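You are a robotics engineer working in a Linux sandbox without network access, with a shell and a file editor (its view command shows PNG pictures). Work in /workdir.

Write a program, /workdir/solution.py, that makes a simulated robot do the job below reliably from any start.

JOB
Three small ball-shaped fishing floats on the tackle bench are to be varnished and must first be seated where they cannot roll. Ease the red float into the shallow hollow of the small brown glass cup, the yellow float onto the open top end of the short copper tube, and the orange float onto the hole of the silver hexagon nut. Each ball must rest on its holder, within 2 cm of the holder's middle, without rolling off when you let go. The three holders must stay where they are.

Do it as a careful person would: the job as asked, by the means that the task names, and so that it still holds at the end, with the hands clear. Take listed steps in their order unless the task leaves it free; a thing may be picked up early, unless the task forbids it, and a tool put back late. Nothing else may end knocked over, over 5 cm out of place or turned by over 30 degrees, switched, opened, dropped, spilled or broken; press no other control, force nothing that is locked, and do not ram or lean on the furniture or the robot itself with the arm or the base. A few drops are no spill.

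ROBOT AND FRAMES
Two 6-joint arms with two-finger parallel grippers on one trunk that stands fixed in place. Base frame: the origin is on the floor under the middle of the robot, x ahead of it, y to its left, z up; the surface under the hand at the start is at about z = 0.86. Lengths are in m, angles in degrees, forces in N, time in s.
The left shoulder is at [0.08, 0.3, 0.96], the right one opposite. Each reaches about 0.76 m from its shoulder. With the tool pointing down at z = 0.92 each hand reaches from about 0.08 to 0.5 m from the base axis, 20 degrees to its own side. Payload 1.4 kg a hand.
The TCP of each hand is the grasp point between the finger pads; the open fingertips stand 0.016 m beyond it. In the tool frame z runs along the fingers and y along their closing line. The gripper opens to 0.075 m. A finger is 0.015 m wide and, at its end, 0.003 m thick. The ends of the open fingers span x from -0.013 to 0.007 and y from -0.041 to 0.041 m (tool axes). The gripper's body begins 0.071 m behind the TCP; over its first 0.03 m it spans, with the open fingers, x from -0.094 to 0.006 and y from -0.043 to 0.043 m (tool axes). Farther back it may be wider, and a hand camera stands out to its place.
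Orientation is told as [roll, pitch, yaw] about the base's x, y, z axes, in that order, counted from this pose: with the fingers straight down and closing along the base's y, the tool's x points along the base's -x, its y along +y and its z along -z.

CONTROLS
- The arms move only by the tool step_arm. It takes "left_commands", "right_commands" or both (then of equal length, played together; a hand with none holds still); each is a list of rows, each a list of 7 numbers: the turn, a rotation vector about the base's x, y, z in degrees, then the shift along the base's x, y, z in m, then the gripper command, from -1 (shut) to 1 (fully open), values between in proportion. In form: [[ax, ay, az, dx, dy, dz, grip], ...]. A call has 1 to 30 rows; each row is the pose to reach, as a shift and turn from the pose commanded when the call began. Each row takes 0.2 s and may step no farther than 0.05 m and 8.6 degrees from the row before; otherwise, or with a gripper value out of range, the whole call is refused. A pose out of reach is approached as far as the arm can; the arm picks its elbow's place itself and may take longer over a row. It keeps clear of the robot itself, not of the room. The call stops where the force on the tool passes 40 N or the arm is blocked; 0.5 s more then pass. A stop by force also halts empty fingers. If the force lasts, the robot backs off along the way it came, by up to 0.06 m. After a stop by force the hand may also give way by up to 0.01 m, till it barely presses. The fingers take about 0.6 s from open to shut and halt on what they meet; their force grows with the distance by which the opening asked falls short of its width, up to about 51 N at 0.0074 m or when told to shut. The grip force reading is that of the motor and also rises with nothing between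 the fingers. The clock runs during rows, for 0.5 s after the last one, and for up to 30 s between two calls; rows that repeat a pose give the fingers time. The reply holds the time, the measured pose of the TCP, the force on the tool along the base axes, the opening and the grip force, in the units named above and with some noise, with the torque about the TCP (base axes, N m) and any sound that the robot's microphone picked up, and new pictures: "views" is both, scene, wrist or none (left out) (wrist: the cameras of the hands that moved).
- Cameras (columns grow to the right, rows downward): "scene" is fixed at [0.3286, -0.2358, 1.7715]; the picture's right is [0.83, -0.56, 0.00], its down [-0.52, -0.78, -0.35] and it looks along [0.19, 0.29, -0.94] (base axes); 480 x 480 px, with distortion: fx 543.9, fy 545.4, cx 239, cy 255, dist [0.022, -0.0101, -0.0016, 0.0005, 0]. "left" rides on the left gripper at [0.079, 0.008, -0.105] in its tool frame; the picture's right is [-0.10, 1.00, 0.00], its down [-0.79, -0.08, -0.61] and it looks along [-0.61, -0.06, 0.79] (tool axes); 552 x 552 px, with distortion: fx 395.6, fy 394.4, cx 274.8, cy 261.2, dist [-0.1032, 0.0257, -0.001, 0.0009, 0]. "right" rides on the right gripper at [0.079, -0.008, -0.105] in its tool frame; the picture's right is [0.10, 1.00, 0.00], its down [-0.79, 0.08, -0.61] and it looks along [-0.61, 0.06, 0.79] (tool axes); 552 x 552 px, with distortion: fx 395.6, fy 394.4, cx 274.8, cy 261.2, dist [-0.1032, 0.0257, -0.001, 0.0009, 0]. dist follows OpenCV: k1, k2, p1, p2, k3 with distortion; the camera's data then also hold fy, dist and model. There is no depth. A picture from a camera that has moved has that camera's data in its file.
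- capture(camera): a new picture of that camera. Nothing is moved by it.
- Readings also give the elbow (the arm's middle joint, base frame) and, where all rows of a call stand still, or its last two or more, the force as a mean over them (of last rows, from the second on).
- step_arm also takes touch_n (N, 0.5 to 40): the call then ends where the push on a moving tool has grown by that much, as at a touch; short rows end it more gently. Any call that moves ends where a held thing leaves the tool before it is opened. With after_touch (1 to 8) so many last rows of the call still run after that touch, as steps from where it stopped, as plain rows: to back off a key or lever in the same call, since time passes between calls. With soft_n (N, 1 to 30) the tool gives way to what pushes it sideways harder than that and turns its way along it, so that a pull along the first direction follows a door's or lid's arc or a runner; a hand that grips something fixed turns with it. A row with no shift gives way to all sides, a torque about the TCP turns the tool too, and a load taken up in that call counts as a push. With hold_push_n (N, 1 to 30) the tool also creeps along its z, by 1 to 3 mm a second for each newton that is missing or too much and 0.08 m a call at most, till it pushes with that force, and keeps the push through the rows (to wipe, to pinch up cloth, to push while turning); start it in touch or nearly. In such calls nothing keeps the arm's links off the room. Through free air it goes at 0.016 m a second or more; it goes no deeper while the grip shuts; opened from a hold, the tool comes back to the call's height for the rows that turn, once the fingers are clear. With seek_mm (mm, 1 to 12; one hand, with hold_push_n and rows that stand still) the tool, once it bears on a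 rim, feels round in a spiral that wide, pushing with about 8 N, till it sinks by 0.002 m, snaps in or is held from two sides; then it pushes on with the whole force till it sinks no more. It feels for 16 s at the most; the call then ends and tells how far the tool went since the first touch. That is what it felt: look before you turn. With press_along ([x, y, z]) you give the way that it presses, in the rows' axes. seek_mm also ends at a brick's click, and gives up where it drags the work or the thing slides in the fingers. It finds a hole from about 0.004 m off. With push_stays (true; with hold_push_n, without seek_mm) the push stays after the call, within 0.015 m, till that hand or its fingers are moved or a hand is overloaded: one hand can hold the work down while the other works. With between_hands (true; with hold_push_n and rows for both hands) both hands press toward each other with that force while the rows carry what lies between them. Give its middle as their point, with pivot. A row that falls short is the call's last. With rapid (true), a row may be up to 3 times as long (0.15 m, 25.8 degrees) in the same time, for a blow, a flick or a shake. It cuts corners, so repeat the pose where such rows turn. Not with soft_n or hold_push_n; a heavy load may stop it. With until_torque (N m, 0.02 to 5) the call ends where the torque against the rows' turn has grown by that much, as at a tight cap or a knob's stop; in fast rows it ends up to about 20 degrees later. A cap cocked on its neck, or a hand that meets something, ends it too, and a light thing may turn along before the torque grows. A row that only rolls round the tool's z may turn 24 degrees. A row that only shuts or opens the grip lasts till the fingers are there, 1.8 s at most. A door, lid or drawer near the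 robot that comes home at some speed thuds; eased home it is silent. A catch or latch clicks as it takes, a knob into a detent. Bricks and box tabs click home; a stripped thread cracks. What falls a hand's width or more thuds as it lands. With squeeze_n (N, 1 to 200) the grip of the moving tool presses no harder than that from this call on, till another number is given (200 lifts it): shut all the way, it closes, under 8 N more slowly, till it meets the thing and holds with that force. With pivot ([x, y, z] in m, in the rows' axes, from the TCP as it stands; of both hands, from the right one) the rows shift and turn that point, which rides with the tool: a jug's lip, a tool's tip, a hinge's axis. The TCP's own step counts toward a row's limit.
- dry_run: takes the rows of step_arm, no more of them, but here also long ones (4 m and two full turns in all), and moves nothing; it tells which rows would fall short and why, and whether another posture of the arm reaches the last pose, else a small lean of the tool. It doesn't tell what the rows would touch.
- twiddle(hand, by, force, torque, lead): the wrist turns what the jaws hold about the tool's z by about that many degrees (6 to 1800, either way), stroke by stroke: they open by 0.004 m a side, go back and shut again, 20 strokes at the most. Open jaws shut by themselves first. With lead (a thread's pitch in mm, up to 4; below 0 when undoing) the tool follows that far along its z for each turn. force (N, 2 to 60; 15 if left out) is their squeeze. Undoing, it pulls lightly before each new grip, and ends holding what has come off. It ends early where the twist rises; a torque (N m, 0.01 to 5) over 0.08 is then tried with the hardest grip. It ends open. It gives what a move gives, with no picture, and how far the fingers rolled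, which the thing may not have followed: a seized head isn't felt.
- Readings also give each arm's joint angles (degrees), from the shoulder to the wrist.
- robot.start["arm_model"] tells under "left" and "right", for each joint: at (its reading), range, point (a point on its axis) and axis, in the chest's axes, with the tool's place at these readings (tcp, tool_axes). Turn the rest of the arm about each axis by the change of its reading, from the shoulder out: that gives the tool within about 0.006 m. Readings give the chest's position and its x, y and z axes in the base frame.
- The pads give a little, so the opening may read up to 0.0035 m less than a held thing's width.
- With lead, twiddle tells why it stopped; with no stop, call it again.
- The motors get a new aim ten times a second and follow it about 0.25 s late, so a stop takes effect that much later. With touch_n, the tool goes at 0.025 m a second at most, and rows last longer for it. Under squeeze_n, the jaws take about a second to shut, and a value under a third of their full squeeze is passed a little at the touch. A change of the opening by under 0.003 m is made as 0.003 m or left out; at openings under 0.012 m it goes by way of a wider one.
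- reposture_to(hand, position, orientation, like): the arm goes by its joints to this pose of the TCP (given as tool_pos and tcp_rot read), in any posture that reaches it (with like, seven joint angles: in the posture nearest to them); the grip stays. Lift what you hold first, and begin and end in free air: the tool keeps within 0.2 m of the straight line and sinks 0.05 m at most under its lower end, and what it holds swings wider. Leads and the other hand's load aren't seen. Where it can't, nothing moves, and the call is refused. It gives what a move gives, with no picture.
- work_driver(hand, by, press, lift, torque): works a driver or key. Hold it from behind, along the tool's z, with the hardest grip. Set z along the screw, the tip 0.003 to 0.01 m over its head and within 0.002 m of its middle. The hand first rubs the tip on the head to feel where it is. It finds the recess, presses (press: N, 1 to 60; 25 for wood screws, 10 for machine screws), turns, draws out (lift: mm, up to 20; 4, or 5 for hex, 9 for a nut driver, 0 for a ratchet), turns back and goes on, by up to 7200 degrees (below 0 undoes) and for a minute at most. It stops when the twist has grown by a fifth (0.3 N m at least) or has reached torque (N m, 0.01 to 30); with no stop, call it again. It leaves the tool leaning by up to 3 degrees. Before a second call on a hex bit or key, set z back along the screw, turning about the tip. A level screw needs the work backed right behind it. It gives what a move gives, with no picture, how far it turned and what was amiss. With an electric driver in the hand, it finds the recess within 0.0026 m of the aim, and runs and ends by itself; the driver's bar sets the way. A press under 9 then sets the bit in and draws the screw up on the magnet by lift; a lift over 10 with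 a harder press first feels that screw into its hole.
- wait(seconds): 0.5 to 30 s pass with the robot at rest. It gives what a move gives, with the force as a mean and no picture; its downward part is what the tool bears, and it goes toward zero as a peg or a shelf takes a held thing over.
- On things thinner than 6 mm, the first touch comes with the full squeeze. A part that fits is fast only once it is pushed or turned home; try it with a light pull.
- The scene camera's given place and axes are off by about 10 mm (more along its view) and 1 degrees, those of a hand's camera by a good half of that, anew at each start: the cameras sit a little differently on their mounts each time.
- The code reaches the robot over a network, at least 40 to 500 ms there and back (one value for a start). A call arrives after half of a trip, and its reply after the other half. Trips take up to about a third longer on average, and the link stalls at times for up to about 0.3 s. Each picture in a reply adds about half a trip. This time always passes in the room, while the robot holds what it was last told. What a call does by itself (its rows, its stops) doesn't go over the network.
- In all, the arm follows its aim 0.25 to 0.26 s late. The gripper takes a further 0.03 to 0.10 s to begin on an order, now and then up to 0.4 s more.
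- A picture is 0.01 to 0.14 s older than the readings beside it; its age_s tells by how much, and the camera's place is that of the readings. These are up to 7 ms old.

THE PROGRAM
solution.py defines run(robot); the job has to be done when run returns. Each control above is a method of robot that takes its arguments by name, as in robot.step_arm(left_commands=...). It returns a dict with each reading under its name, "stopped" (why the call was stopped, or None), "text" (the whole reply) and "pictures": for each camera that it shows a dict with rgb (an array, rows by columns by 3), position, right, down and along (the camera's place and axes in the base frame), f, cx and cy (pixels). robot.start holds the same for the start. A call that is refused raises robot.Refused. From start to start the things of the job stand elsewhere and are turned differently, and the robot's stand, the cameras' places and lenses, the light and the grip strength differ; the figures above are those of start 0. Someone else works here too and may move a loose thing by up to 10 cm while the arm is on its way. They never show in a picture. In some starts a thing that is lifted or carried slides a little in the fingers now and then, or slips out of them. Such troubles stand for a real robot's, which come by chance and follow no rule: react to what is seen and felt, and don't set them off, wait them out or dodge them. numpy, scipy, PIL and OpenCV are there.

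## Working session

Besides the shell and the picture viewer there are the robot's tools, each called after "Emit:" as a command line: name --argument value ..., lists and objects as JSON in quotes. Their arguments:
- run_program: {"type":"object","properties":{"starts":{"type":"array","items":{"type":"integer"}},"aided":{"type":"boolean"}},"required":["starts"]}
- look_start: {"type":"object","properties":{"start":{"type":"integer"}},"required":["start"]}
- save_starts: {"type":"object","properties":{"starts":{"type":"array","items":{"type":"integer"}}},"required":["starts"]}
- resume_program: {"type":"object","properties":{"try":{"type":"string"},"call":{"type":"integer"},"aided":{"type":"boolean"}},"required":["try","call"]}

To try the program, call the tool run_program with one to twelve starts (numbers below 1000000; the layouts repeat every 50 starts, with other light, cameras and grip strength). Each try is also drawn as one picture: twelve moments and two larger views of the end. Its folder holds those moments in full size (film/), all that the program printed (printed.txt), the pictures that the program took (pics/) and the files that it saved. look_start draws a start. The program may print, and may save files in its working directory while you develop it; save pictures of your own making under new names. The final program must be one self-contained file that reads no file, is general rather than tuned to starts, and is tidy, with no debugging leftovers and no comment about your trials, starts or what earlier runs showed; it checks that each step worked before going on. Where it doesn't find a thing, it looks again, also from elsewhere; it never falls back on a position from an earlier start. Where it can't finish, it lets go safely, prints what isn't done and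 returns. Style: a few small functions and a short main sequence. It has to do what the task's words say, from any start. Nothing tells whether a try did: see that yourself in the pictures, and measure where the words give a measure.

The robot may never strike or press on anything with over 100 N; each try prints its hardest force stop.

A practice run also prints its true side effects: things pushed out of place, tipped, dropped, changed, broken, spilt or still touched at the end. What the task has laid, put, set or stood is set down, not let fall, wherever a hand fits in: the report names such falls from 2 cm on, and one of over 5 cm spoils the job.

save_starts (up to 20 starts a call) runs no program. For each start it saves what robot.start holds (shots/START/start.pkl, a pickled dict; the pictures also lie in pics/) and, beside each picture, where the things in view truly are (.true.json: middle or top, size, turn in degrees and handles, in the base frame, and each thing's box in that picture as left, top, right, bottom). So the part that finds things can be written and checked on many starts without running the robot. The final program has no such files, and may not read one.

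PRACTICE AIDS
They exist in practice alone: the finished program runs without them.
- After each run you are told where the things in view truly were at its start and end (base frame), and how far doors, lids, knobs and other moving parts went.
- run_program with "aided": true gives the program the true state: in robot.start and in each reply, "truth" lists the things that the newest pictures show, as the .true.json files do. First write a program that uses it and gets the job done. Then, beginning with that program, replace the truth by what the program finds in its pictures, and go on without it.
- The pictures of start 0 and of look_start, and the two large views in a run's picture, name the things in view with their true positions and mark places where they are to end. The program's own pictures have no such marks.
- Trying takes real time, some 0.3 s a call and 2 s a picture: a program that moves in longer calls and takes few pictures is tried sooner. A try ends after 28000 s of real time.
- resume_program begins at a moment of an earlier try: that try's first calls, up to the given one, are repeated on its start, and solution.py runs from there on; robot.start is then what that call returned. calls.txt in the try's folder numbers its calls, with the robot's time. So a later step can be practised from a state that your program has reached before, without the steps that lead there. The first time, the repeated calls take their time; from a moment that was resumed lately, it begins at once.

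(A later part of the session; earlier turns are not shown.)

```bash
cd /workdir && wc dev/cand.py && sed -n 1,420p dev/cand.py
```

```text
  837  5017 39879 dev/cand.py
"""Seats the red, yellow and orange floats on the glass cup, the copper tube and the hexagon nut.

The scene camera tells roughly where things stand. The hand camera then guides each grasp and each
seating by fitting the things' outlines, so the arm's own errors drop out. After every attempt the
scene camera shows what is seated and what is left to do.
"""
import cv2
import numpy as np
from scipy.optimize import linear_sum_assignment
from scipy.spatial.transform import Rotation

HOLDER = {"red": "cup", "yellow": "tube", "orange": "nut"}
ATTEMPTS = 6

UP = np.array([0.0, 0.0, 1.0])
FLAT = np.array([1.0, 1.0, 0.0])
BENCH_Z = 0.86
# Height of a float's middle and of a holder's top above its foot, and the things' radii.
HEIGHT = {"float": 0.016, "cup": 0.012, "tube": 0.034, "nut": 0.010}
RADIUS = {"float": 0.017, "cup": 0.020, "tube": 0.012, "nut": 0.012}
# The room left to a float as cylinders (radius, top above its middle); a touch at the stem tips it over.
FLOAT_TIERS = [(0.017, 0.009), (0.012, 0.016), (0.008, 0.03)]

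SHOULDER = {"left": np.array([0.06, 0.3, 0.96]), "right": np.array([0.06, -0.3, 0.96])}
FINGERS_DOWN = np.diag([-1.0, 1.0, -1.0])
FULL_OPENING = 0.075
PICK_OPENING = 0.058
SQUEEZE = 12
# In the tool frame: where a float is grasped, an open fingertip, and balls (x, y, z, radius) that cover
# the hand camera, its line of sight, the float and the gripper's body, and a finger from its inner face.
GRASP = np.array([0.0, 0.0, 0.008])
FINGERTIP = np.array([0.006, 0.0395, 0.016])
HAND = np.array([[0.085, 0, -0.113, 0.015], [0.04, 0, -0.11, 0.012], [0.051, 0, -0.065, 0.004],
                 [0.028, 0, -0.032, 0.004], [0, 0, 0.008, 0.017], [0, 0.08, -0.11, 0.012], [0, -0.08, -0.11, 0.012]])
FINGER = np.array([[0, 0.001, 0.008, 0.007], [0, 0.008, -0.03, 0.012], [0, 0.019, -0.075, 0.012],
                   [-0.035, 0.019, -0.07, 0.012]])

# Ranges of log brightness, log red/green and log green/blue, each counted from the bench's own.
COLOURS = {
    "red": [(-2.2, 0.3), (0.6, 2.0), (-0.5, 0.3)],
    "yellow": [(-1.8, 0.6), (-0.3, 0.14), (0.45, 2.0)],
    "orange": [(-1.8, 0.4), (0.2, 0.62), (0.55, 2.0)],
    "pale": [(-1.0, 1.2), (-0.45, 0.02), (-0.8, -0.1)],
    "brown": [(-1.5, -0.3), (0.1, 0.55), (0.08, 0.7)],
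    "dim": [(-1.5, -0.15), (-0.12, 0.55), (-0.35, 0.7)],
    "copper": [(-1.3, 0.1), (0.17, 0.62), (0.0, 0.8)],
    "bore": [(-2.5, -1.0), (-0.2, 0.7), (-0.6, 0.5)],
    "bare": [(-0.7, 0.6), (-0.22, 0.16), (-0.17, 0.4)],
}
# How much each colour speaks for or against a thing.
TINTS = {
    "red": {"red": 1, "pale": 0.7, "yellow": -1, "orange": -1},
    "yellow": {"yellow": 1, "pale": 0.7, "red": -1, "orange": -1},
    "orange": {"orange": 1, "pale": 0.7, "red": -1, "yellow": -1},
    "cup": {"brown": 0.5, "dim": 0.5},
    "tube": {"copper": 1, "bore": 0.7},
    "nut": {"pale": 1},
}


class Setback(Exception):
    """A step did not work; the attempt is given up and the bench looked at anew."""


class Unseen(Setback):
    """A thing is not where it was looked for."""


def unit(v):
    return v / np.linalg.norm(v)


def apart(a, b):
    """Distance as seen from above."""
    return np.linalg.norm((a - b)[..., :2], axis=-1)


def kind(name):
    return "float" if name in HOLDER else name


def label(name):
    return f"the {name} float" if name in HOLDER else f"the {name}"


# ---------------------------------------------------------------- seeing

def lathe(parts, sides=24, tilt=0, turn=0):
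    """Corner points of convex turned parts, each given as rings (radius, height) in mm."""
    a = np.arange(sides) * 2 * np.pi / sides
    pose = Rotation.from_euler("yz", (tilt, turn), degrees=True)
    return [pose.apply(np.vstack([np.c_[r * np.cos(a), r * np.sin(a), np.full(sides, z)] for r, z in rings])) / 1000
            for rings in parts]


def make_models():
    """For each kind of thing, a few rough models and the exact ones in every way it can stand."""
    body = [(8, -16.1), (14.7, -9.7), (17.45, 0), (14.6, 10.3), (4.1, 17.5)]
    parts = [body, [(17.45, 0)], [(4.1, 17.5), (4.1, 23.7)]]
    floats = [lathe(parts)] + [lathe(parts, 24, tilt, t) for tilt in (75, 90, 105) for t in range(0, 360, 15)]
    ball = lathe([[(16.8 * np.cos(a), 16.8 * np.sin(a)) for a in np.linspace(-1.5, 1.5, 13)]])
    cup = [lathe([[(19.1, -11.5), (20.7, 0)]])]
    cups = [lathe([[(19.4, -11.8), (21, 0)], [(21, 0)]], sides=12, turn=t) for t in range(0, 30, 5)]
    tube = [lathe([[(11.6, -34), (11.6, 0)], [(8.6, 0)]])]
    nuts = [lathe([[(12.1, -10), (12.1, 0)], [(5.7, 0)]], sides=6, turn=t) for t in range(0, 60, 5)]
    return {"float": ([ball, floats[0]], floats), "cup": (cup, cups), "tube": (tube, tube), "nut": (nuts[::4], nuts)}


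MODELS = make_models()


def stem(model):
    """The way that a float's stem points."""
    return unit(model[-1].mean(0))


def sample(image, pixels):
    flat = np.float32(pixels).reshape(-1, pixels.shape[-2], 2)
    return cv2.remap(image, flat, None, cv2.INTER_LINEAR).reshape(pixels.shape[:-1] + (-1,))


def edge_field(rgb):
    """Colour edges as vectors at twice their angle, evened out so that faint ones count too."""
    r, g, b = cv2.GaussianBlur(np.float32(rgb), (0, 0), 1.0).transpose(2, 0, 1)
    gy, gx = np.gradient(np.dstack([(r + g + b) / 3, r - 1.3 * g, g - 1.45 * b]), axis=(0, 1))
    energy = (gx * gx + gy * gy).sum(2)
    level = cv2.GaussianBlur(energy, (0, 0), 2.5) + 3 * np.median(energy) + 1e-3
    return np.dstack([(gx * gx - gy * gy).sum(2), 2 * (gx * gy).sum(2)]) / level[..., None]


def along_outline(corners, spans, count):
    """Evenly spaced points on a chain of straight sides, and the side that each lies on."""
    lengths = np.linalg.norm(spans, axis=1)
    ends = np.cumsum(lengths)
    at = (np.arange(count) + 0.5) / count * ends[-1]
    k = np.searchsorted(ends, at)
    return corners[k] + spans[k] * (1 - (ends[k] - at) / lengths[k])[:, None], spans[k]


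def find_fingertips(grey):
    """Pixels of the two tips of the dark, open fingers."""
    finger, behind = np.percentile(grey[400:440], 18), np.percentile(grey[100:330], 60)
    dark = cv2.morphologyEx(np.uint8(grey < 0.6 * finger + 0.4 * behind), cv2.MORPH_OPEN, np.ones((3, 3)))
    labels = cv2.connectedComponents(dark)[1]
    rows, columns = np.nonzero(np.isin(labels, labels[400][dark[400] > 0]))
    tips = []
    for side in (abs(columns - 165) < 75, abs(columns - 385) < 75):
        if not side.any():
            return None
        top = rows[side].min()
        tips.append([columns[side & (rows <= top + 4)].mean(), top])
    return np.array(tips)


class View:
    """A picture with its camera, in which things are found by their outline and colour."""

    def __init__(self, picture):
        self.eye = np.array(picture["position"], float)
        self.axes = np.array([picture["right"], picture["down"], picture["along"]])
        self.lens = np.array([[picture["f"], 0, picture["cx"]], [0, picture["fy"], picture["cy"]], [0, 0, 1]])
        self.distortion = np.array(picture["dist"], float)
        self.edges = edge_field(picture["rgb"])
        r, g, b = np.log(cv2.GaussianBlur(np.float32(picture["rgb"]), (0, 0), 0.7) + 12).transpose(2, 0, 1)
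        self.tones = np.dstack([(r + g + b) / 3, r - g, g - b])
        self.tones -= self.bench_tone()
        self.fields = {}

    def project(self, points):
        local = (np.reshape(points, (-1, 3)) - self.eye) @ self.axes.T
        local[:, 2] = np.maximum(local[:, 2], 0.7 * np.hypot(local[:, 0], local[:, 1]) + 1e-6)
        pixels = cv2.projectPoints(local, np.zeros(3), np.zeros(3), self.lens, self.distortion)[0]
        return pixels.reshape(np.shape(points)[:-1] + (2,))

    def rays(self, pixels):
        flat = cv2.undistortPoints(np.float64(pixels).reshape(-1, 1, 2), self.lens, self.distortion)[:, 0]
        return (np.c_[flat, np.ones(len(flat))] @ self.axes).reshape(np.shape(pixels)[:-1] + (3,))

    def depth(self, spot):
        return max((spot - self.eye) @ self.axes[2], 0.08)

    def at_height(self, spot, z):
        """The point at height z on the line of sight to spot."""
        ray = spot - self.eye
        return self.eye + ray * (z - self.eye[2]) / np.minimum(ray[..., 2:], -1e-6)

    def bench_tone(self):
        rows, columns = np.mgrid[4:self.tones.shape[0]:8, 4:self.tones.shape[1]:8].reshape(2, -1)
        x, y, _ = self.at_height(self.eye + self.rays(np.c_[columns, rows]), BENCH_Z).T
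        tones = self.tones[rows, columns]
        wood = (tones[:, 0] > 3.9) & (tones[:, 1] + tones[:, 2] > 0.3) & (x > 0.36) & (x < 0.8) & (abs(y) < 0.35)
        return np.median(tones[wood] if wood.sum() > 50 else tones, axis=0)

    def match(self, colour, tones):
        low, high = np.float32(COLOURS[colour]).T
        return np.clip(np.minimum(tones - low, high - tones).min(-1) / 0.12 + 0.5, 0, 1)

    def shows(self, colour, points):
        """How well the colour is seen at each of the points, from 0 to 1."""
        pixels = self.project(points)
        inside = ((pixels > 0) & (pixels < self.tones.shape[1::-1])).all(-1)
        return self.match(colour, sample(self.tones, pixels)) * inside

    def field(self, name):
        if name not in self.fields:
            tint = sum(weight * self.match(colour, self.tones) for colour, weight in TINTS[name].items())
            self.fields[name] = np.float32(np.dstack([self.edges, np.minimum(tint, 1)]))
        return self.fields[name]

    def stencil(self, model, spot, count=72):
        """Pixels and weights that ask for edges on the outline, and for the colour inside but not outside."""
        hulls = [cv2.convexHull(np.float32(self.project(spot + part)))[:, 0] for part in model]
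        sides = [np.roll(hull, -1, 0) - hull for hull in hulls]
        outline, direction = along_outline(np.vstack(hulls), np.vstack(sides), count)
        rim = along_outline(hulls[0], sides[0], 12)[0]
        pixels = np.vstack([outline] + [rim.mean(0) + size * (rim - rim.mean(0)) for size in (0.45, 0.8, 1.35)])
        angle = 2 * np.arctan2(direction[:, 1], direction[:, 0])
        weights = np.zeros((len(pixels), 3), np.float32)
        weights[:count, :2] = -np.c_[np.cos(angle), np.sin(angle)] / count
        weights[count:, 2] = np.repeat([0.5, 0.5, -1], 12) / 12
        return pixels, weights.ravel()

    def search(self, name, models, spot, reach, step, scales, guess=0, doubt=np.inf):
        """Best (score, place, model) within reach pixels of spot; places far from guess count less."""
        grid = np.arange(-reach, reach + step / 2, step)
        shifts = np.float32(np.dstack(np.meshgrid(grid, grid)).reshape(-1, 2))
        anchor = self.project(spot)
        rays = self.rays(anchor + shifts) * self.depth(spot)
        best = (-np.inf,)
        for model in models:
            pixels, weights = self.stencil(model, spot)
            for scale in scales:
                found = sample(self.field(name), np.float32(anchor + scale * (pixels - anchor)) + shifts[:, None])
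                places = self.eye + rays / scale
                scores = found.reshape(len(shifts), -1) @ weights - 0.3 * ((places - guess) ** 2).sum(1) / doubt ** 2
                if scores.max() > best[0]:
                    best = scores.max(), places[scores.argmax()], model
        return best

    def painted_like(self, models, spot):
        """Those of a float's models which come nearest to having the painted half where it is seen."""
        ball = MODELS["float"][0][0][0]
        facing = ball[ball @ unit(self.eye - spot) > 0.005]
        paint = np.clip(sample(self.tones, self.project(spot + facing))[:, 1:].sum(1) - 0.05, -0.25, 0.25)
        return sorted(models, key=lambda model: -paint @ np.tanh(facing @ stem(model) / 0.002))[:9]

    def locate(self, name, guess, doubt, model=None):
        """Score, place and model of a thing within about doubt of guess; its distance comes from its size."""
        angle = min(doubt / self.depth(guess), 0.28)
        scales = np.exp(np.linspace(-angle, angle, 2 * int(angle / 0.025) + 3))
        rough, exact = MODELS[kind(name)] if model is None else ([model], [model])
        _, spot, _ = self.search(name, rough, guess, self.lens[0, 0] * angle, 1.5, scales, guess, doubt)
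        if name in HOLDER:
            exact = exact[:1] + self.painted_like(exact[1:], spot)
        _, spot, model = self.search(name, exact, spot, 5, 1, np.linspace(0.92, 1.08, 9), guess, doubt)
        return self.search(name, [model], spot, 1.5, 0.3, np.linspace(0.976, 1.024, 13), guess, doubt)

    def levelling(self, name, spot, model):
        """The turn of the camera that makes a thing look as level as it stands."""
        ahead = unit((spot - self.eye) * FLAT)
        turn = np.eye(3)
        for axis in (np.cross(UP, ahead), ahead):
            turns = Rotation.from_rotvec(np.outer(np.arange(-7.5, 8, 1.5), axis), degrees=True)
            scores = np.array([self.search(name, [[part @ turn @ tilt for part in model]], spot, 4, 0.8,
                                           np.linspace(0.92, 1.08, 13))[0] for tilt in turns.as_matrix()])
            turn = turn @ turns.mean(np.exp((scores - scores.max()) / 0.025)).as_matrix()
        return turn

    def on_bare_wood(self, spot):
        """What a match gains by standing free on the bench."""
        return 0.8 * self.shows("bare", spot + lathe([[(33, 0)]])[0]).mean()

    def sweep(self, name, scales):
        """(score, place) of whatever on the bench looks like the thing."""
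        model = MODELS[kind(name)][0][:1]
        hits = []
        for x, y in np.mgrid[0.3:0.82:0.05, -0.5:0.52:0.05].reshape(2, -1).T:
            tile = np.array([x, y, BENCH_Z + HEIGHT[kind(name)]])
            reach = self.lens[0, 0] * 0.028 / self.depth(tile)
            if (abs(self.project(tile) - self.lens[:2, 2]) > self.lens[:2, 2] + reach).any():
                continue
            score, spot, _ = self.search(name, model, tile, reach, min(reach / 16, 2), scales)
            if score > 0.6:
                score, spot, _ = self.search(name, model, spot, 1.5, 0.5, (0.95, 1, 1.05))
                hits.append((score + self.on_bare_wood(spot), spot))
        return hits


# ---------------------------------------------------------------- moving

def tool_axes(heading, lean):
    """The tool's axes with the fingers leaning from straight down toward the heading (degrees)."""
    return Rotation.from_euler("yz", (-lean, heading), degrees=True).as_matrix() @ FINGERS_DOWN


def way_in(hand, spot, axes, laden):
    """Forward and down, so no joint has to turn back; with a float also slant, so the first takes up its play."""
    way = unit(0.9 * unit(axes[:, 2] * FLAT) - UP)
    aside = unit(np.cross(UP, spot - SHOULDER[hand]))
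    return way + aside * np.copysign(max(0, 0.16 * laden - abs(way @ aside)), way @ aside)


class Arm:
    """One arm with its gripper and hand camera."""

    def __init__(self, robot, hand):
        self.robot, self.hand = robot, hand
        self.side = np.sign(SHOULDER[hand][1])
        self.opening = FULL_OPENING
        self.parked = False
        # The float in the fingers: its colour; its middle, upright and model in the tool frame; its origin.
        self.colour, self.hold, self.up, self.model, self.origin = None, GRASP, None, None, None
        # What the pictures tell of the true turn of the tool and the true place of its camera.
        self.skew, self.mount, self.brightest = np.eye(3), np.zeros(3), 0
        self.read(robot.start)
        self.look()

    def read(self, reply):
        self.reply = reply
        self.tcp = np.array(reply[self.hand + "_tool_pos"])
        turn = Rotation.from_euler("xyz", reply[self.hand + "_tcp_rot"], degrees=True).as_matrix()
        self.axes = turn @ FINGERS_DOWN @ self.skew
        self.width = reply[self.hand + "_grip_width"]

    def aim(self, axes):
        """From the TCP to the point that is to meet a thing: the grasp point, or the held float's foot."""
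        if not self.colour:
            return axes @ GRASP
        up = axes @ self.up
        return axes @ self.hold - HEIGHT["float"] * up - RADIUS["nut"] * apart(up, UP) * UP

    def move(self, tcp, axes=None, step=0.03, openings=(), **options):
        """Goes in a straight line by what is still missing, so the joints' sag drops out; checks on a held float."""
        shift = tcp - self.tcp
        turn = np.zeros(3) if axes is None else Rotation.from_matrix(axes @ self.axes.T).as_rotvec(degrees=True)
        count = min(int(max(np.linalg.norm(shift) / step, np.linalg.norm(turn) / 6)) + 1, 29)
        rows = [np.r_[np.r_[turn, shift] * min(k / count, 1), min(2 * opening / FULL_OPENING - 1, 1)].tolist()
                for k, opening in enumerate(openings or [self.opening] * (count + 1), 1)]
        self.parked = False
        if self.colour:
            options["views"] = "wrist"
        try:
            self.read(self.robot.step_arm(**{self.hand + "_commands": rows}, **options))
        except self.robot.Refused as refusal:
            raise Setback(f"a move of the {self.hand} arm was refused: {refusal}")
        if self.colour and (self.width < 0.02 or "left the tool" in str(self.reply["stopped"])):
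            colour, self.colour, self.hold = self.colour, None, GRASP
            raise Setback(f"{label(colour)} slipped out of the fingers")
        if self.reply["stopped"]:
            raise Setback(f"the {self.hand} arm was {self.reply['stopped']}")
        if self.colour:
            self.track_float()

    def set_fingers(self, first, then):
        """Gives the fingers one opening and then another while the hand stands still."""
        self.opening = then
        self.move(self.tcp, openings=[first] * 4 + [then] * 2, squeeze_n=SQUEEZE)

    def rise(self, z):
        """Lifts by the shoulder alone, which neither dips nor drags the hand."""
        for _ in range(2):
            if z > self.tcp[2] + 0.012:
                out = self.tcp - SHOULDER[self.hand]
                angle = (z - self.tcp[2]) / np.linalg.norm(out)
                swing = Rotation.from_rotvec(unit(np.cross(out, UP)) * angle).as_matrix()
                self.move(SHOULDER[self.hand] + swing @ out, swing @ self.axes, 0.02)

    def park(self, **options):
        self.opening = FULL_OPENING
        self.move(SHOULDER[self.hand] + [0.23, self.side * 0.13, 0.03], tool_axes(self.side * 30, 10), 0.045, **options)
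        self.parked = True

    def look(self):
        """The hand camera's view that came with the last move."""
        picture = self.reply["pictures"][self.hand]
        view = View(picture)
        turn = self.axes @ self.skew @ self.axes.T
        view.eye, view.axes = self.tcp + turn @ (view.eye - self.tcp), view.axes @ turn.T
        if self.width > FULL_OPENING - 0.002:
            self.align_camera(view, picture["rgb"])
        view.eye += self.axes @ self.mount
        return view

    def align_camera(self, view, rgb):
        """Works out how the camera sits on its mount from where it sees the open fingertips."""
        self.brightest = np.maximum(self.brightest, cv2.GaussianBlur(np.float32(rgb), (0, 0), 1).mean(2))
        tips = find_fingertips(self.brightest)
        if tips is None:
            return
        a, b = (ray / np.hypot(ray[0], ray[2]) for ray in view.rays(tips) @ self.axes)
        eye = FINGERTIP * [1, 0, 1] - (a + b) * FINGERTIP[1] / max(b[1] - a[1], 0.1)
        mount = eye - (view.eye - self.tcp) @ self.axes
        if abs(unit(b - a)[1]) > 0.997 and np.linalg.norm(mount) < 0.036:
            self.mount = mount

    def find(self, name, guess, doubt, least, known):
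        score, spot, model = self.look().locate(name, guess, doubt, known)
        if score < least:
            raise Unseen(f"the {self.hand} hand's camera does not see {label(name)}")
        return score, spot, model

    def see(self, name, guess, doubt, least, known=None):
        """Place and model of a thing near guess; how level it looks corrects the tool's turn."""
        score, spot, model = self.find(name, guess, doubt, least, known)
        if score < 1.5 or name in HOLDER and stem(model)[2] < 0.9:
            return spot, model
        turn = self.look().levelling(name, spot, model)
        skew = Rotation.from_matrix(self.skew @ self.axes.T @ turn @ self.axes)
        if skew.magnitude() < np.radians(11):
            self.skew, spot = skew.as_matrix(), self.tcp + turn @ (spot - self.tcp)
            self.read(self.reply)
        return self.look().locate(name, spot, 0.015, known)[1:]

    def follow(self, name, spot, least, known):
        """A thing's place from close by; it stays as it was where the held float hides too much."""
        score, seen, _ = self.find(name, spot, 0.011, least, known)
        return spot + (seen - spot) * np.clip((score - 1.0) / 0.5, 0, 0.75)

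    def track_float(self):
        """Follows the float's sliding in the fingers; its distance is trusted less, and not from a faint outline."""
```

```bash
cd /workdir && sed -n 420,1000p dev/cand.py
```

```text
        """Follows the float's sliding in the fingers; its distance is trusted less, and not from a faint outline."""
        view, expected = self.look(), self.tcp + self.axes @ self.hold
        score, spot, _ = view.locate(self.colour, expected, 0.028, [part @ self.axes.T for part in self.model])
        if score > 0.8:
            change, sight = spot - expected, unit(spot - view.eye)
            distrust = np.interp(score, (1.2, 1.5), (1, 0.6))
            self.hold = self.hold + (change - distrust * sight * (change @ sight)) @ self.axes


# ---------------------------------------------------------------- knowing the bench

def assign(hits):
    """Shares the places out among the things so that they fit best together: {name: place}."""
    sites, table = [], np.zeros((len(hits), len(TINTS)))
    places = {}
    for score, name, place, site in sorted(hits, key=lambda hit: -hit[0]):
        row = next((k for k, other in enumerate(sites) if apart(site, other) < 0.022), len(sites))
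        if row == len(sites):
            sites.append(site)
        if (row, name) not in places:
            places[row, name] = place
            table[row, list(TINTS).index(name)] = score
    pairs = zip(*linear_sum_assignment(table, maximize=True))
    return {list(TINTS)[column]: places[row, list(TINTS)[column]] for row, column in pairs if table[row, column] > 0}


class Bench:
    """Where things stand as the scene camera tells it, and the shift from there to the arms' reckoning."""

    def __init__(self, robot):
        self.robot = robot
        self.places = {}
        self.stems = dict.fromkeys(HOLDER, UP)
        self.seated, self.rough = set(), set()
        self.refuted = []
        self.clutter = np.zeros((0, 4))
        self.shift = np.zeros(3)
        self.registered = False

    def where(self, name):
        return self.places[name] + self.shift

    def seat(self, colour):
        return self.places[HOLDER[colour]] + HEIGHT["float"] * UP

    def merit(self, name, score, place):
        """A hit's score beyond the least, with what is known of that place already."""
        stayed = name in self.places and apart(place, self.places[name]) < 0.02
        refuted = sum(other == name and apart(place, spot) < 0.02 for other, spot in self.refuted)
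        return score - (2.1 if name in HOLDER else 1.75) + 0.2 * stayed - 0.4 * refuted - 0.5 * (abs(place[1]) > 0.38)

    def survey(self):
        view = View(self.robot.capture(camera="scene")["pictures"]["scene"])
        hits = []
        for name in TINTS:
            for score, spot in view.sweep(name, (1,)):
                place = view.at_height(spot, BENCH_Z + HEIGHT[kind(name)])
                hits.append((self.merit(name, score, place), name, place, view.at_height(spot, BENCH_Z + 0.02)))
        found = assign([hit for hit in hits if hit[0] > 0])
        for colour, holder in HOLDER.items():
            self.note(view, colour, found.get(colour), found.get(holder))
        self.map_clutter(view)

    def note(self, view, colour, place, holder_place):
        """Records a float and its holder, and whether the one rests on the other."""
        holder = HOLDER[colour]
        if place is None and colour in self.seated:
            if holder_place is None or apart(holder_place, self.places[holder]) > 0.02:
                return
        self.seated.discard(colour)
        self.places.pop(colour, None)
        if place is not None:
            self.places[colour] = place
            self.rough.discard(colour)
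            if holder in self.places:
                top = self.places[holder]
                on_top = apart(view.at_height(place, top[2] + HEIGHT["float"]), top) < 0.009 + RADIUS[holder] / 3
                if on_top and view.shows("bore", top[None])[0] < 0.5:
                    self.seated.add(colour)
                    return
        if holder_place is not None:
            self.places[holder] = holder_place
            self.rough.discard(holder)

    def map_clutter(self, view):
        """Marks what is not bare wood, but for the job's things and the floor; what is bulky may be tall."""
        grid = np.moveaxis(np.mgrid[0.33:0.8:0.01, -0.5:0.5:0.01, BENCH_Z + 0.008:BENCH_Z + 0.009][..., 0], 0, -1)
        covered = view.shows("bare", grid) < 0.2
        covered[:np.argmax(covered[:, 30:70].mean(1) < 0.3) + 2] = False
        for place in self.places.values():
            covered &= apart(grid, view.at_height(place, BENCH_Z + 0.008)) > 0.032
        solid = cv2.morphologyEx(np.uint8(covered), cv2.MORPH_CLOSE, np.ones((3, 3)))
        bulky = cv2.dilate(cv2.erode(solid, np.ones((8, 8))), np.ones((13, 13)))
        self.clutter = np.dstack([grid[..., :2], 0.004 + 0.016 * bulky, BENCH_Z + 0.02 + 0.15 * bulky])[covered]

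    def register(self, name, spot):
        """A close sighting mends a roughly known place, tells that a thing was moved, or measures the shift."""
        if name in self.rough:
            self.places[name] = self.places[name] + (spot - self.where(name)) * FLAT
        elif self.registered and apart(spot, self.where(name)) > 0.03:
            self.registered = False
            raise Setback(f"{label(name)} is not where it was")
        else:
            self.shift, self.registered = spot - self.places[name], True

    def refute(self, name):
        self.refuted.append((name, self.places.pop(name)))
        self.registered = False

    def obstacles(self, *spared):
        """Upright cylinders (x, y, radius, top) for everything but the spared things."""
        rows = list(self.clutter)
        for name in self.places.keys() - set(spared):
            place = self.seat(name) if name in self.seated else self.places[name]
            tiers = FLOAT_TIERS if name in HOLDER else [(RADIUS[name], 0)]
            rows += [[*place[:2], radius, place[2] + top] for radius, top in tiers]
        return np.array(rows + [[0, 0, 0, BENCH_Z]])

    def ceiling(self):
        """The height at which the hand passes over all small things."""
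        return self.obstacles()[len(self.clutter):, 3].max(initial=BENCH_Z + 0.034) + self.shift[2] + 0.048


def glimpses(view, name):
    """(score, place) of the likeliest matches for a thing in a hand camera's view from afar."""
    z = BENCH_Z + HEIGHT[kind(name)]
    for _, spot in sorted(view.sweep(name, np.linspace(0.85, 1.15, 7)), key=lambda hit: -hit[0])[:3]:
        score, spot, _ = view.locate(name, view.at_height(spot, z), 0.045)
        if score > 1.3 and abs(spot[2] - z) < 0.045:
            yield score + view.on_bare_wood(spot), spot * FLAT + z * UP


def search_with_hands(arms, bench, name):
    """Looks over the bench with the hand cameras for a thing that the scene camera does not show."""
    hits = []
    for arm in arms:
        for heading in (-45, -20, 10):
            axes = tool_axes(heading * arm.side, 32)
            arm.move(SHOULDER[arm.hand] + 0.29 * unit(axes[:, 2] * FLAT) + 0.13 * UP, axes, 0.04, views="wrist")
            hits += [(score, spot - bench.shift * FLAT) for score, spot in glimpses(arm.look(), name)]
        arm.park()
    ruled_out = [*bench.places.values(), *(place for other, place in bench.refuted if other == name)]
    hits = [hit for hit in hits if all(apart(hit[1], place) > 0.03 for place in ruled_out)]
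    if not hits:
        bench.refuted = [(other, place) for other, place in bench.refuted if other != name]
        raise Setback(f"{label(name)} is nowhere to be seen")
    bench.places[name] = max(hits, key=lambda hit: hit[0])[1]
    bench.rough.add(name)


# ---------------------------------------------------------------- planning

def stretch(hand, tcp, axes):
    """Distance from shoulder to wrist; the arm is straight at 0.516 m."""
    wrist = tcp + axes @ [-0.0436, 0, -0.1665] - SHOULDER[hand]
    out = unit(wrist * FLAT)
    return np.linalg.norm(wrist - 0.074 * unit(out * (axes[:, 2] @ out) + UP * axes[2, 2]) - 0.02 * out)


def under_camera(height, axes):
    """The gap from the hand camera down to the bench with the TCP that high above it."""
    return height + axes[2] @ HAND[0, :3] - HAND[0, 3]


def swept(tcp, axes, way, laden):
    """Balls (x, y, z, radius) that cover the hand on its way in, below which it may dip between two steps."""
    for back in (0, 0.02, 0.04, 0.06, 0.085):
        finger = FINGER + [0, RADIUS["float"] if laden and back else PICK_OPENING / 2, 0, 0]
        balls = np.vstack([HAND, finger, finger * [1, -1, 1, 1]])
        yield np.c_[tcp - back * way - min(0.3 * back, 0.012) * UP + balls[:, :3] @ axes.T, balls[:, 3]]


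def clearance(balls, obstacles):
    """The least gap between balls and upright cylinders."""
    aside = apart(balls[:, None], obstacles) - obstacles[:, 2]
    above = balls[:, None, 2] - obstacles[:, 3]
    gaps = np.hypot(np.maximum(aside, 0), np.maximum(above, 0)) + np.minimum(np.maximum(aside, above), 0)
    return (gaps.min(1) - balls[:, 3]).min()


def postures(arm, bench, place, obstacles, tried, laden):
    """(cost, lean, tool axes) of the ways in which the arm can hold a float at that place."""
    out = place + bench.shift - SHOULDER[arm.hand]
    distances = apart(obstacles[:, :3], place)
    near = obstacles[distances < distances.min() + 0.25]
    ways = []
    for lean in range(24, 65, 2):
        for swing in range(-55, 56, 10):
            axes = tool_axes(np.degrees(np.arctan2(out[1], out[0])) + swing, lean)
            tcp = place - axes @ GRASP
            reach = stretch(arm.hand, tcp + bench.shift, axes @ arm.skew.T)
            below = under_camera(tcp[2] - BENCH_Z, axes)
            if reach < 0.555 and below > -0.001:
                way = way_in(arm.hand, place + bench.shift, axes, laden)
                gap = min(clearance(np.vstack([*swept(tcp, axes, way, laden)]), near), below + 0.005)
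                cost = ((max(0, 0.02 - gap) / 0.006) ** 2 + (max(0, reach - 0.49) / 0.012) ** 2 + (swing / 30) ** 2
                        + ((lean - 34) / 15) ** 2 + 3 * sum(other[:, 2] @ axes[:, 2] > 0.985 for other in tried))
                ways.append((cost, lean, axes))
    return ways


def best_transfer(arms, bench, colour, start, goal, tried):
    """The cheapest (cost, arm, axes to pick, axes to put down).

    A float that lies on its side is gripped along or across its stem; equal leans keep any float level.
    """
    best = (np.inf, None, None, None)
    for arm in arms:
        puts = postures(arm, bench, goal, bench.obstacles(colour, HOLDER[colour]), tried, laden=True)
        picks = postures(arm, bench, start, bench.obstacles(colour), tried, laden=False) if puts else []
        for pick_cost, pick_lean, pick in picks:
            pick_cost += 40 * ((bench.stems[colour] @ pick[:, 1]) * np.cross(bench.stems[colour], pick[:, 1])[2]) ** 2
            for put_cost, put_lean, put in puts:
                cost = pick_cost + put_cost + ((pick_lean - put_lean) / 3) ** 2
                if cost < best[0]:
                    best = cost, arm, pick, put
    return best


def free_place(bench):
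    """The place in the middle of the bench, where both arms reach, that is farthest from other things."""
    places = np.mgrid[0.43:0.5:0.02, -0.1:0.11:0.02, BENCH_Z + HEIGHT["float"]:BENCH_Z + 0.02].reshape(3, -1).T
    return places[apart(places[:, None], bench.obstacles()[:, :3]).min(1).argmax()]


def plan(arms, bench, colour, tried):
    """(arm, axes to pick, axes to put down, stopover); a stopover hands the float over to the other arm."""
    start, goal = bench.places[colour], bench.seat(colour)
    cost, *direct = best_transfer(arms, bench, colour, start, goal, tried)
    if cost > 30:
        stopover = free_place(bench)
        relay_cost, *relay = best_transfer(arms, bench, colour, start, stopover, tried)
        if relay_cost + best_transfer(arms, bench, colour, stopover, goal, tried)[0] + 20 < cost:
            return *relay, stopover
    if cost == np.inf:
        raise Setback(f"{label(colour)} or its holder is out of reach")
    return *direct, None


# ---------------------------------------------------------------- steps

def stand_off(arm, bench, spot, axes):
    """Brings the hand behind and above spot, from where its camera sees it."""
    back = 0.06 + 0.002 * (np.degrees(np.arccos(-axes[2, 2])) - 30)
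    tcp = spot - axes @ arm.hold - back * unit(axes[:, 2] * FLAT) + 0.08 * UP
    tcp[2] = max(tcp[2], bench.ceiling())
    arm.move(tcp, axes, 0.025 if arm.colour else 0.04, views="wrist")


def sight(arm, bench, name):
    """Finds a thing with the hand camera near where the scene camera showed it."""
    try:
        spot, model = arm.see(name, bench.where(name), 0.055, 1.2)
    except Unseen:
        bench.refute(name)
        raise
    bench.register(name, spot)
    return spot, model


def advance(arm, name, spot, back, axes):
    """One step of the way in, ending back short of the thing; the tool leans further if its reach asks for it."""
    for _ in range(10):
        tcp, leant = spot - arm.aim(axes), axes @ Rotation.from_euler("y", -1, degrees=True).as_matrix()
        height = tcp[2] - spot[2] + HEIGHT[kind(name)]
        if stretch(arm.hand, tcp, axes @ arm.skew.T) > 0.51 and under_camera(height, leant) > 0.001:
            axes = leant
    step = min(0.005 + 0.55 * np.linalg.norm(back), 0.015)
    arm.move(spot - arm.aim(axes) - back, axes, step, views="wrist")


def descend(arm, name, spot, axes, known):
    """Steps down the slope to a thing, aiming anew by the hand camera after each step; gives its place and the miss."""
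    way = way_in(arm.hand, spot, axes, laden=bool(arm.colour))
    for gap, doubt in ((0.085, 0.03), (0.042, 0.018)):
        advance(arm, name, spot, gap * way, axes)
        spot, _ = arm.see(name, spot, doubt, 1.0, known)
        axes = arm.axes
    for gap, least in ((0.019, 0.7), (0.007, 0), (0, 0), (0, 0)):
        advance(arm, name, spot, gap * way, arm.axes)
        spot = arm.follow(name, spot, least, known)
        missing = spot - arm.aim(arm.axes) - arm.tcp
        if np.linalg.norm(missing - gap * way) > 0.016:
            raise Setback(f"the {arm.hand} hand did not get to {label(name)}")
        if gap == 0 and missing[2] > -0.0025 and apart(missing, 0) < 0.0045:
            break
    return spot, np.hypot(apart(missing, 0), min(missing[2], 0))


def close_in(arm, name, spot, axes, known=None):
    """Brings the hand to a thing; after too wide a miss it backs off and comes again."""
    for slack in (0.42, 0.5, 0.62):
        spot, miss = descend(arm, name, spot, axes, known)
        if miss < slack * RADIUS[kind(name)]:
            return spot
        arm.rise(arm.tcp[2] + 0.07)
    raise Setback(f"the {arm.hand} hand keeps missing {label(name)}")


def pick_up(arm, bench, colour, spot, model, axes):
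    """Grasps the float and lifts it."""
    arm.opening = PICK_OPENING
    spot = close_in(arm, colour, spot, axes, model)
    _, spot, _ = arm.find(colour, spot, 0.012, 0.8, model)
    if np.linalg.norm(spot - arm.tcp - arm.aim(arm.axes)) > 0.011:
        raise Setback(f"{label(colour)} is not between the fingers")
    bench.register(colour, spot)
    arm.set_fingers(0, 0)
    if not 0.024 < arm.width < 0.038:
        raise Setback(f"the fingers have no square grip on {label(colour)}")
    arm.colour, arm.origin = colour, (spot, arm.axes)
    arm.hold, arm.up = (spot - arm.tcp) @ arm.axes * [1, 0, 1], UP @ arm.axes
    arm.model = [part @ arm.axes for part in model]
    arm.rise(bench.ceiling())


def let_go(arm):
    """Loosens the fingers before opening them, so that the float settles without a kick."""
    arm.colour, arm.hold = None, GRASP
    arm.set_fingers(arm.width + 0.005, max(arm.width + 0.018, 0.049))


def seat_float(arm, bench, axes):
    """Carries the float to its holder, eases its foot onto the holder's middle and lets go."""
    colour, holder = arm.colour, HOLDER[arm.colour]
    stand_off(arm, bench, bench.seat(colour) + bench.shift, axes)
    spot, _ = sight(arm, bench, holder)
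    close_in(arm, holder, spot, axes)
    let_go(arm)
    bench.places[colour] = bench.seat(colour)
    bench.seated.add(colour)


def set_down(arm, bench, spot, axes):
    """Stands the float on the bare bench."""
    arm.rise(bench.ceiling())
    stand_off(arm, bench, spot, axes)
    way = way_in(arm.hand, spot, axes, laden=False)
    for gap in (0.085, 0.04, 0.015, 0.005, 0):
        arm.move(spot - arm.axes @ arm.hold - gap * way, step=0.012)
    let_go(arm)


def clear_away(arm, bench):
    """Opens the hand and takes it up, back the way it came and aside."""
    if arm.opening < 0.04:
        let_go(arm)
    if not arm.parked:
        arm.rise(bench.ceiling())
        if arm.tcp[0] > 0.52:
            arm.move(arm.tcp - (arm.tcp[0] - 0.47) * unit(arm.axes[:, 2] * FLAT) + 0.015 * UP)
        arm.park()


def worked(step, *arguments):
    """Runs a step and tells whether it went through."""
    try:
        step(*arguments)
        return True
    except Setback as setback:
        print(f"Setback: {setback}")
        return False


def withdraw(arm, bench):
    """Puts back what the hand still holds and clears it away."""
    for _ in range(2):
        if arm.colour:
            worked(set_down, arm, bench, *arm.origin)
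    for _ in range(3):
        if worked(clear_away, arm, bench):
            break


def wake(arm):
    """Takes the arm out of the scene camera's view; on the way its own camera learns the fingertips."""
    arm.move(arm.tcp + 0.09 * UP, views="wrist")
    arm.look()
    arm.park(views="wrist")
    arm.look()


def transfer(arms, bench, colour, tried):
    """One attempt to bring a float to its holder; the plan is made again after the first close look."""
    for name in (colour, HOLDER[colour]):
        if name not in bench.places:
            search_with_hands(arms, bench, name)
    for _ in range(2):
        arm, pick, put, stopover = plan(arms, bench, colour, tried)
        withdraw(arms[1 - arms.index(arm)], bench)
        stand_off(arm, bench, bench.where(colour), pick)
        spot, model = sight(arm, bench, colour)
        bench.stems[colour] = stem(model)
    tried.append(pick)
    pick_up(arm, bench, colour, spot, model, pick)
    tried[-1] = put
    if stopover is None:
        seat_float(arm, bench, put)
    else:
        set_down(arm, bench, stopover + bench.shift, put)


def run(robot):
    arms, bench = [Arm(robot, hand) for hand in SHOULDER], Bench(robot)
    for arm in arms:
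        worked(wake, arm)
    attempts, tried = dict.fromkeys(HOLDER, 0), {colour: [] for colour in HOLDER}
    while True:
        bench.survey()
        colour = next((c for c in HOLDER if c not in bench.seated and attempts[c] < ATTEMPTS), None)
        if colour is None:
            break
        attempts[colour] += 1
        worked(transfer, arms, bench, colour, tried[colour])
        for arm in arms:
            withdraw(arm, bench)
    for colour, holder in HOLDER.items():
        print(f"The {colour} float {'rests' if colour in bench.seated else 'is NOT seated'} on the {holder}.")
```

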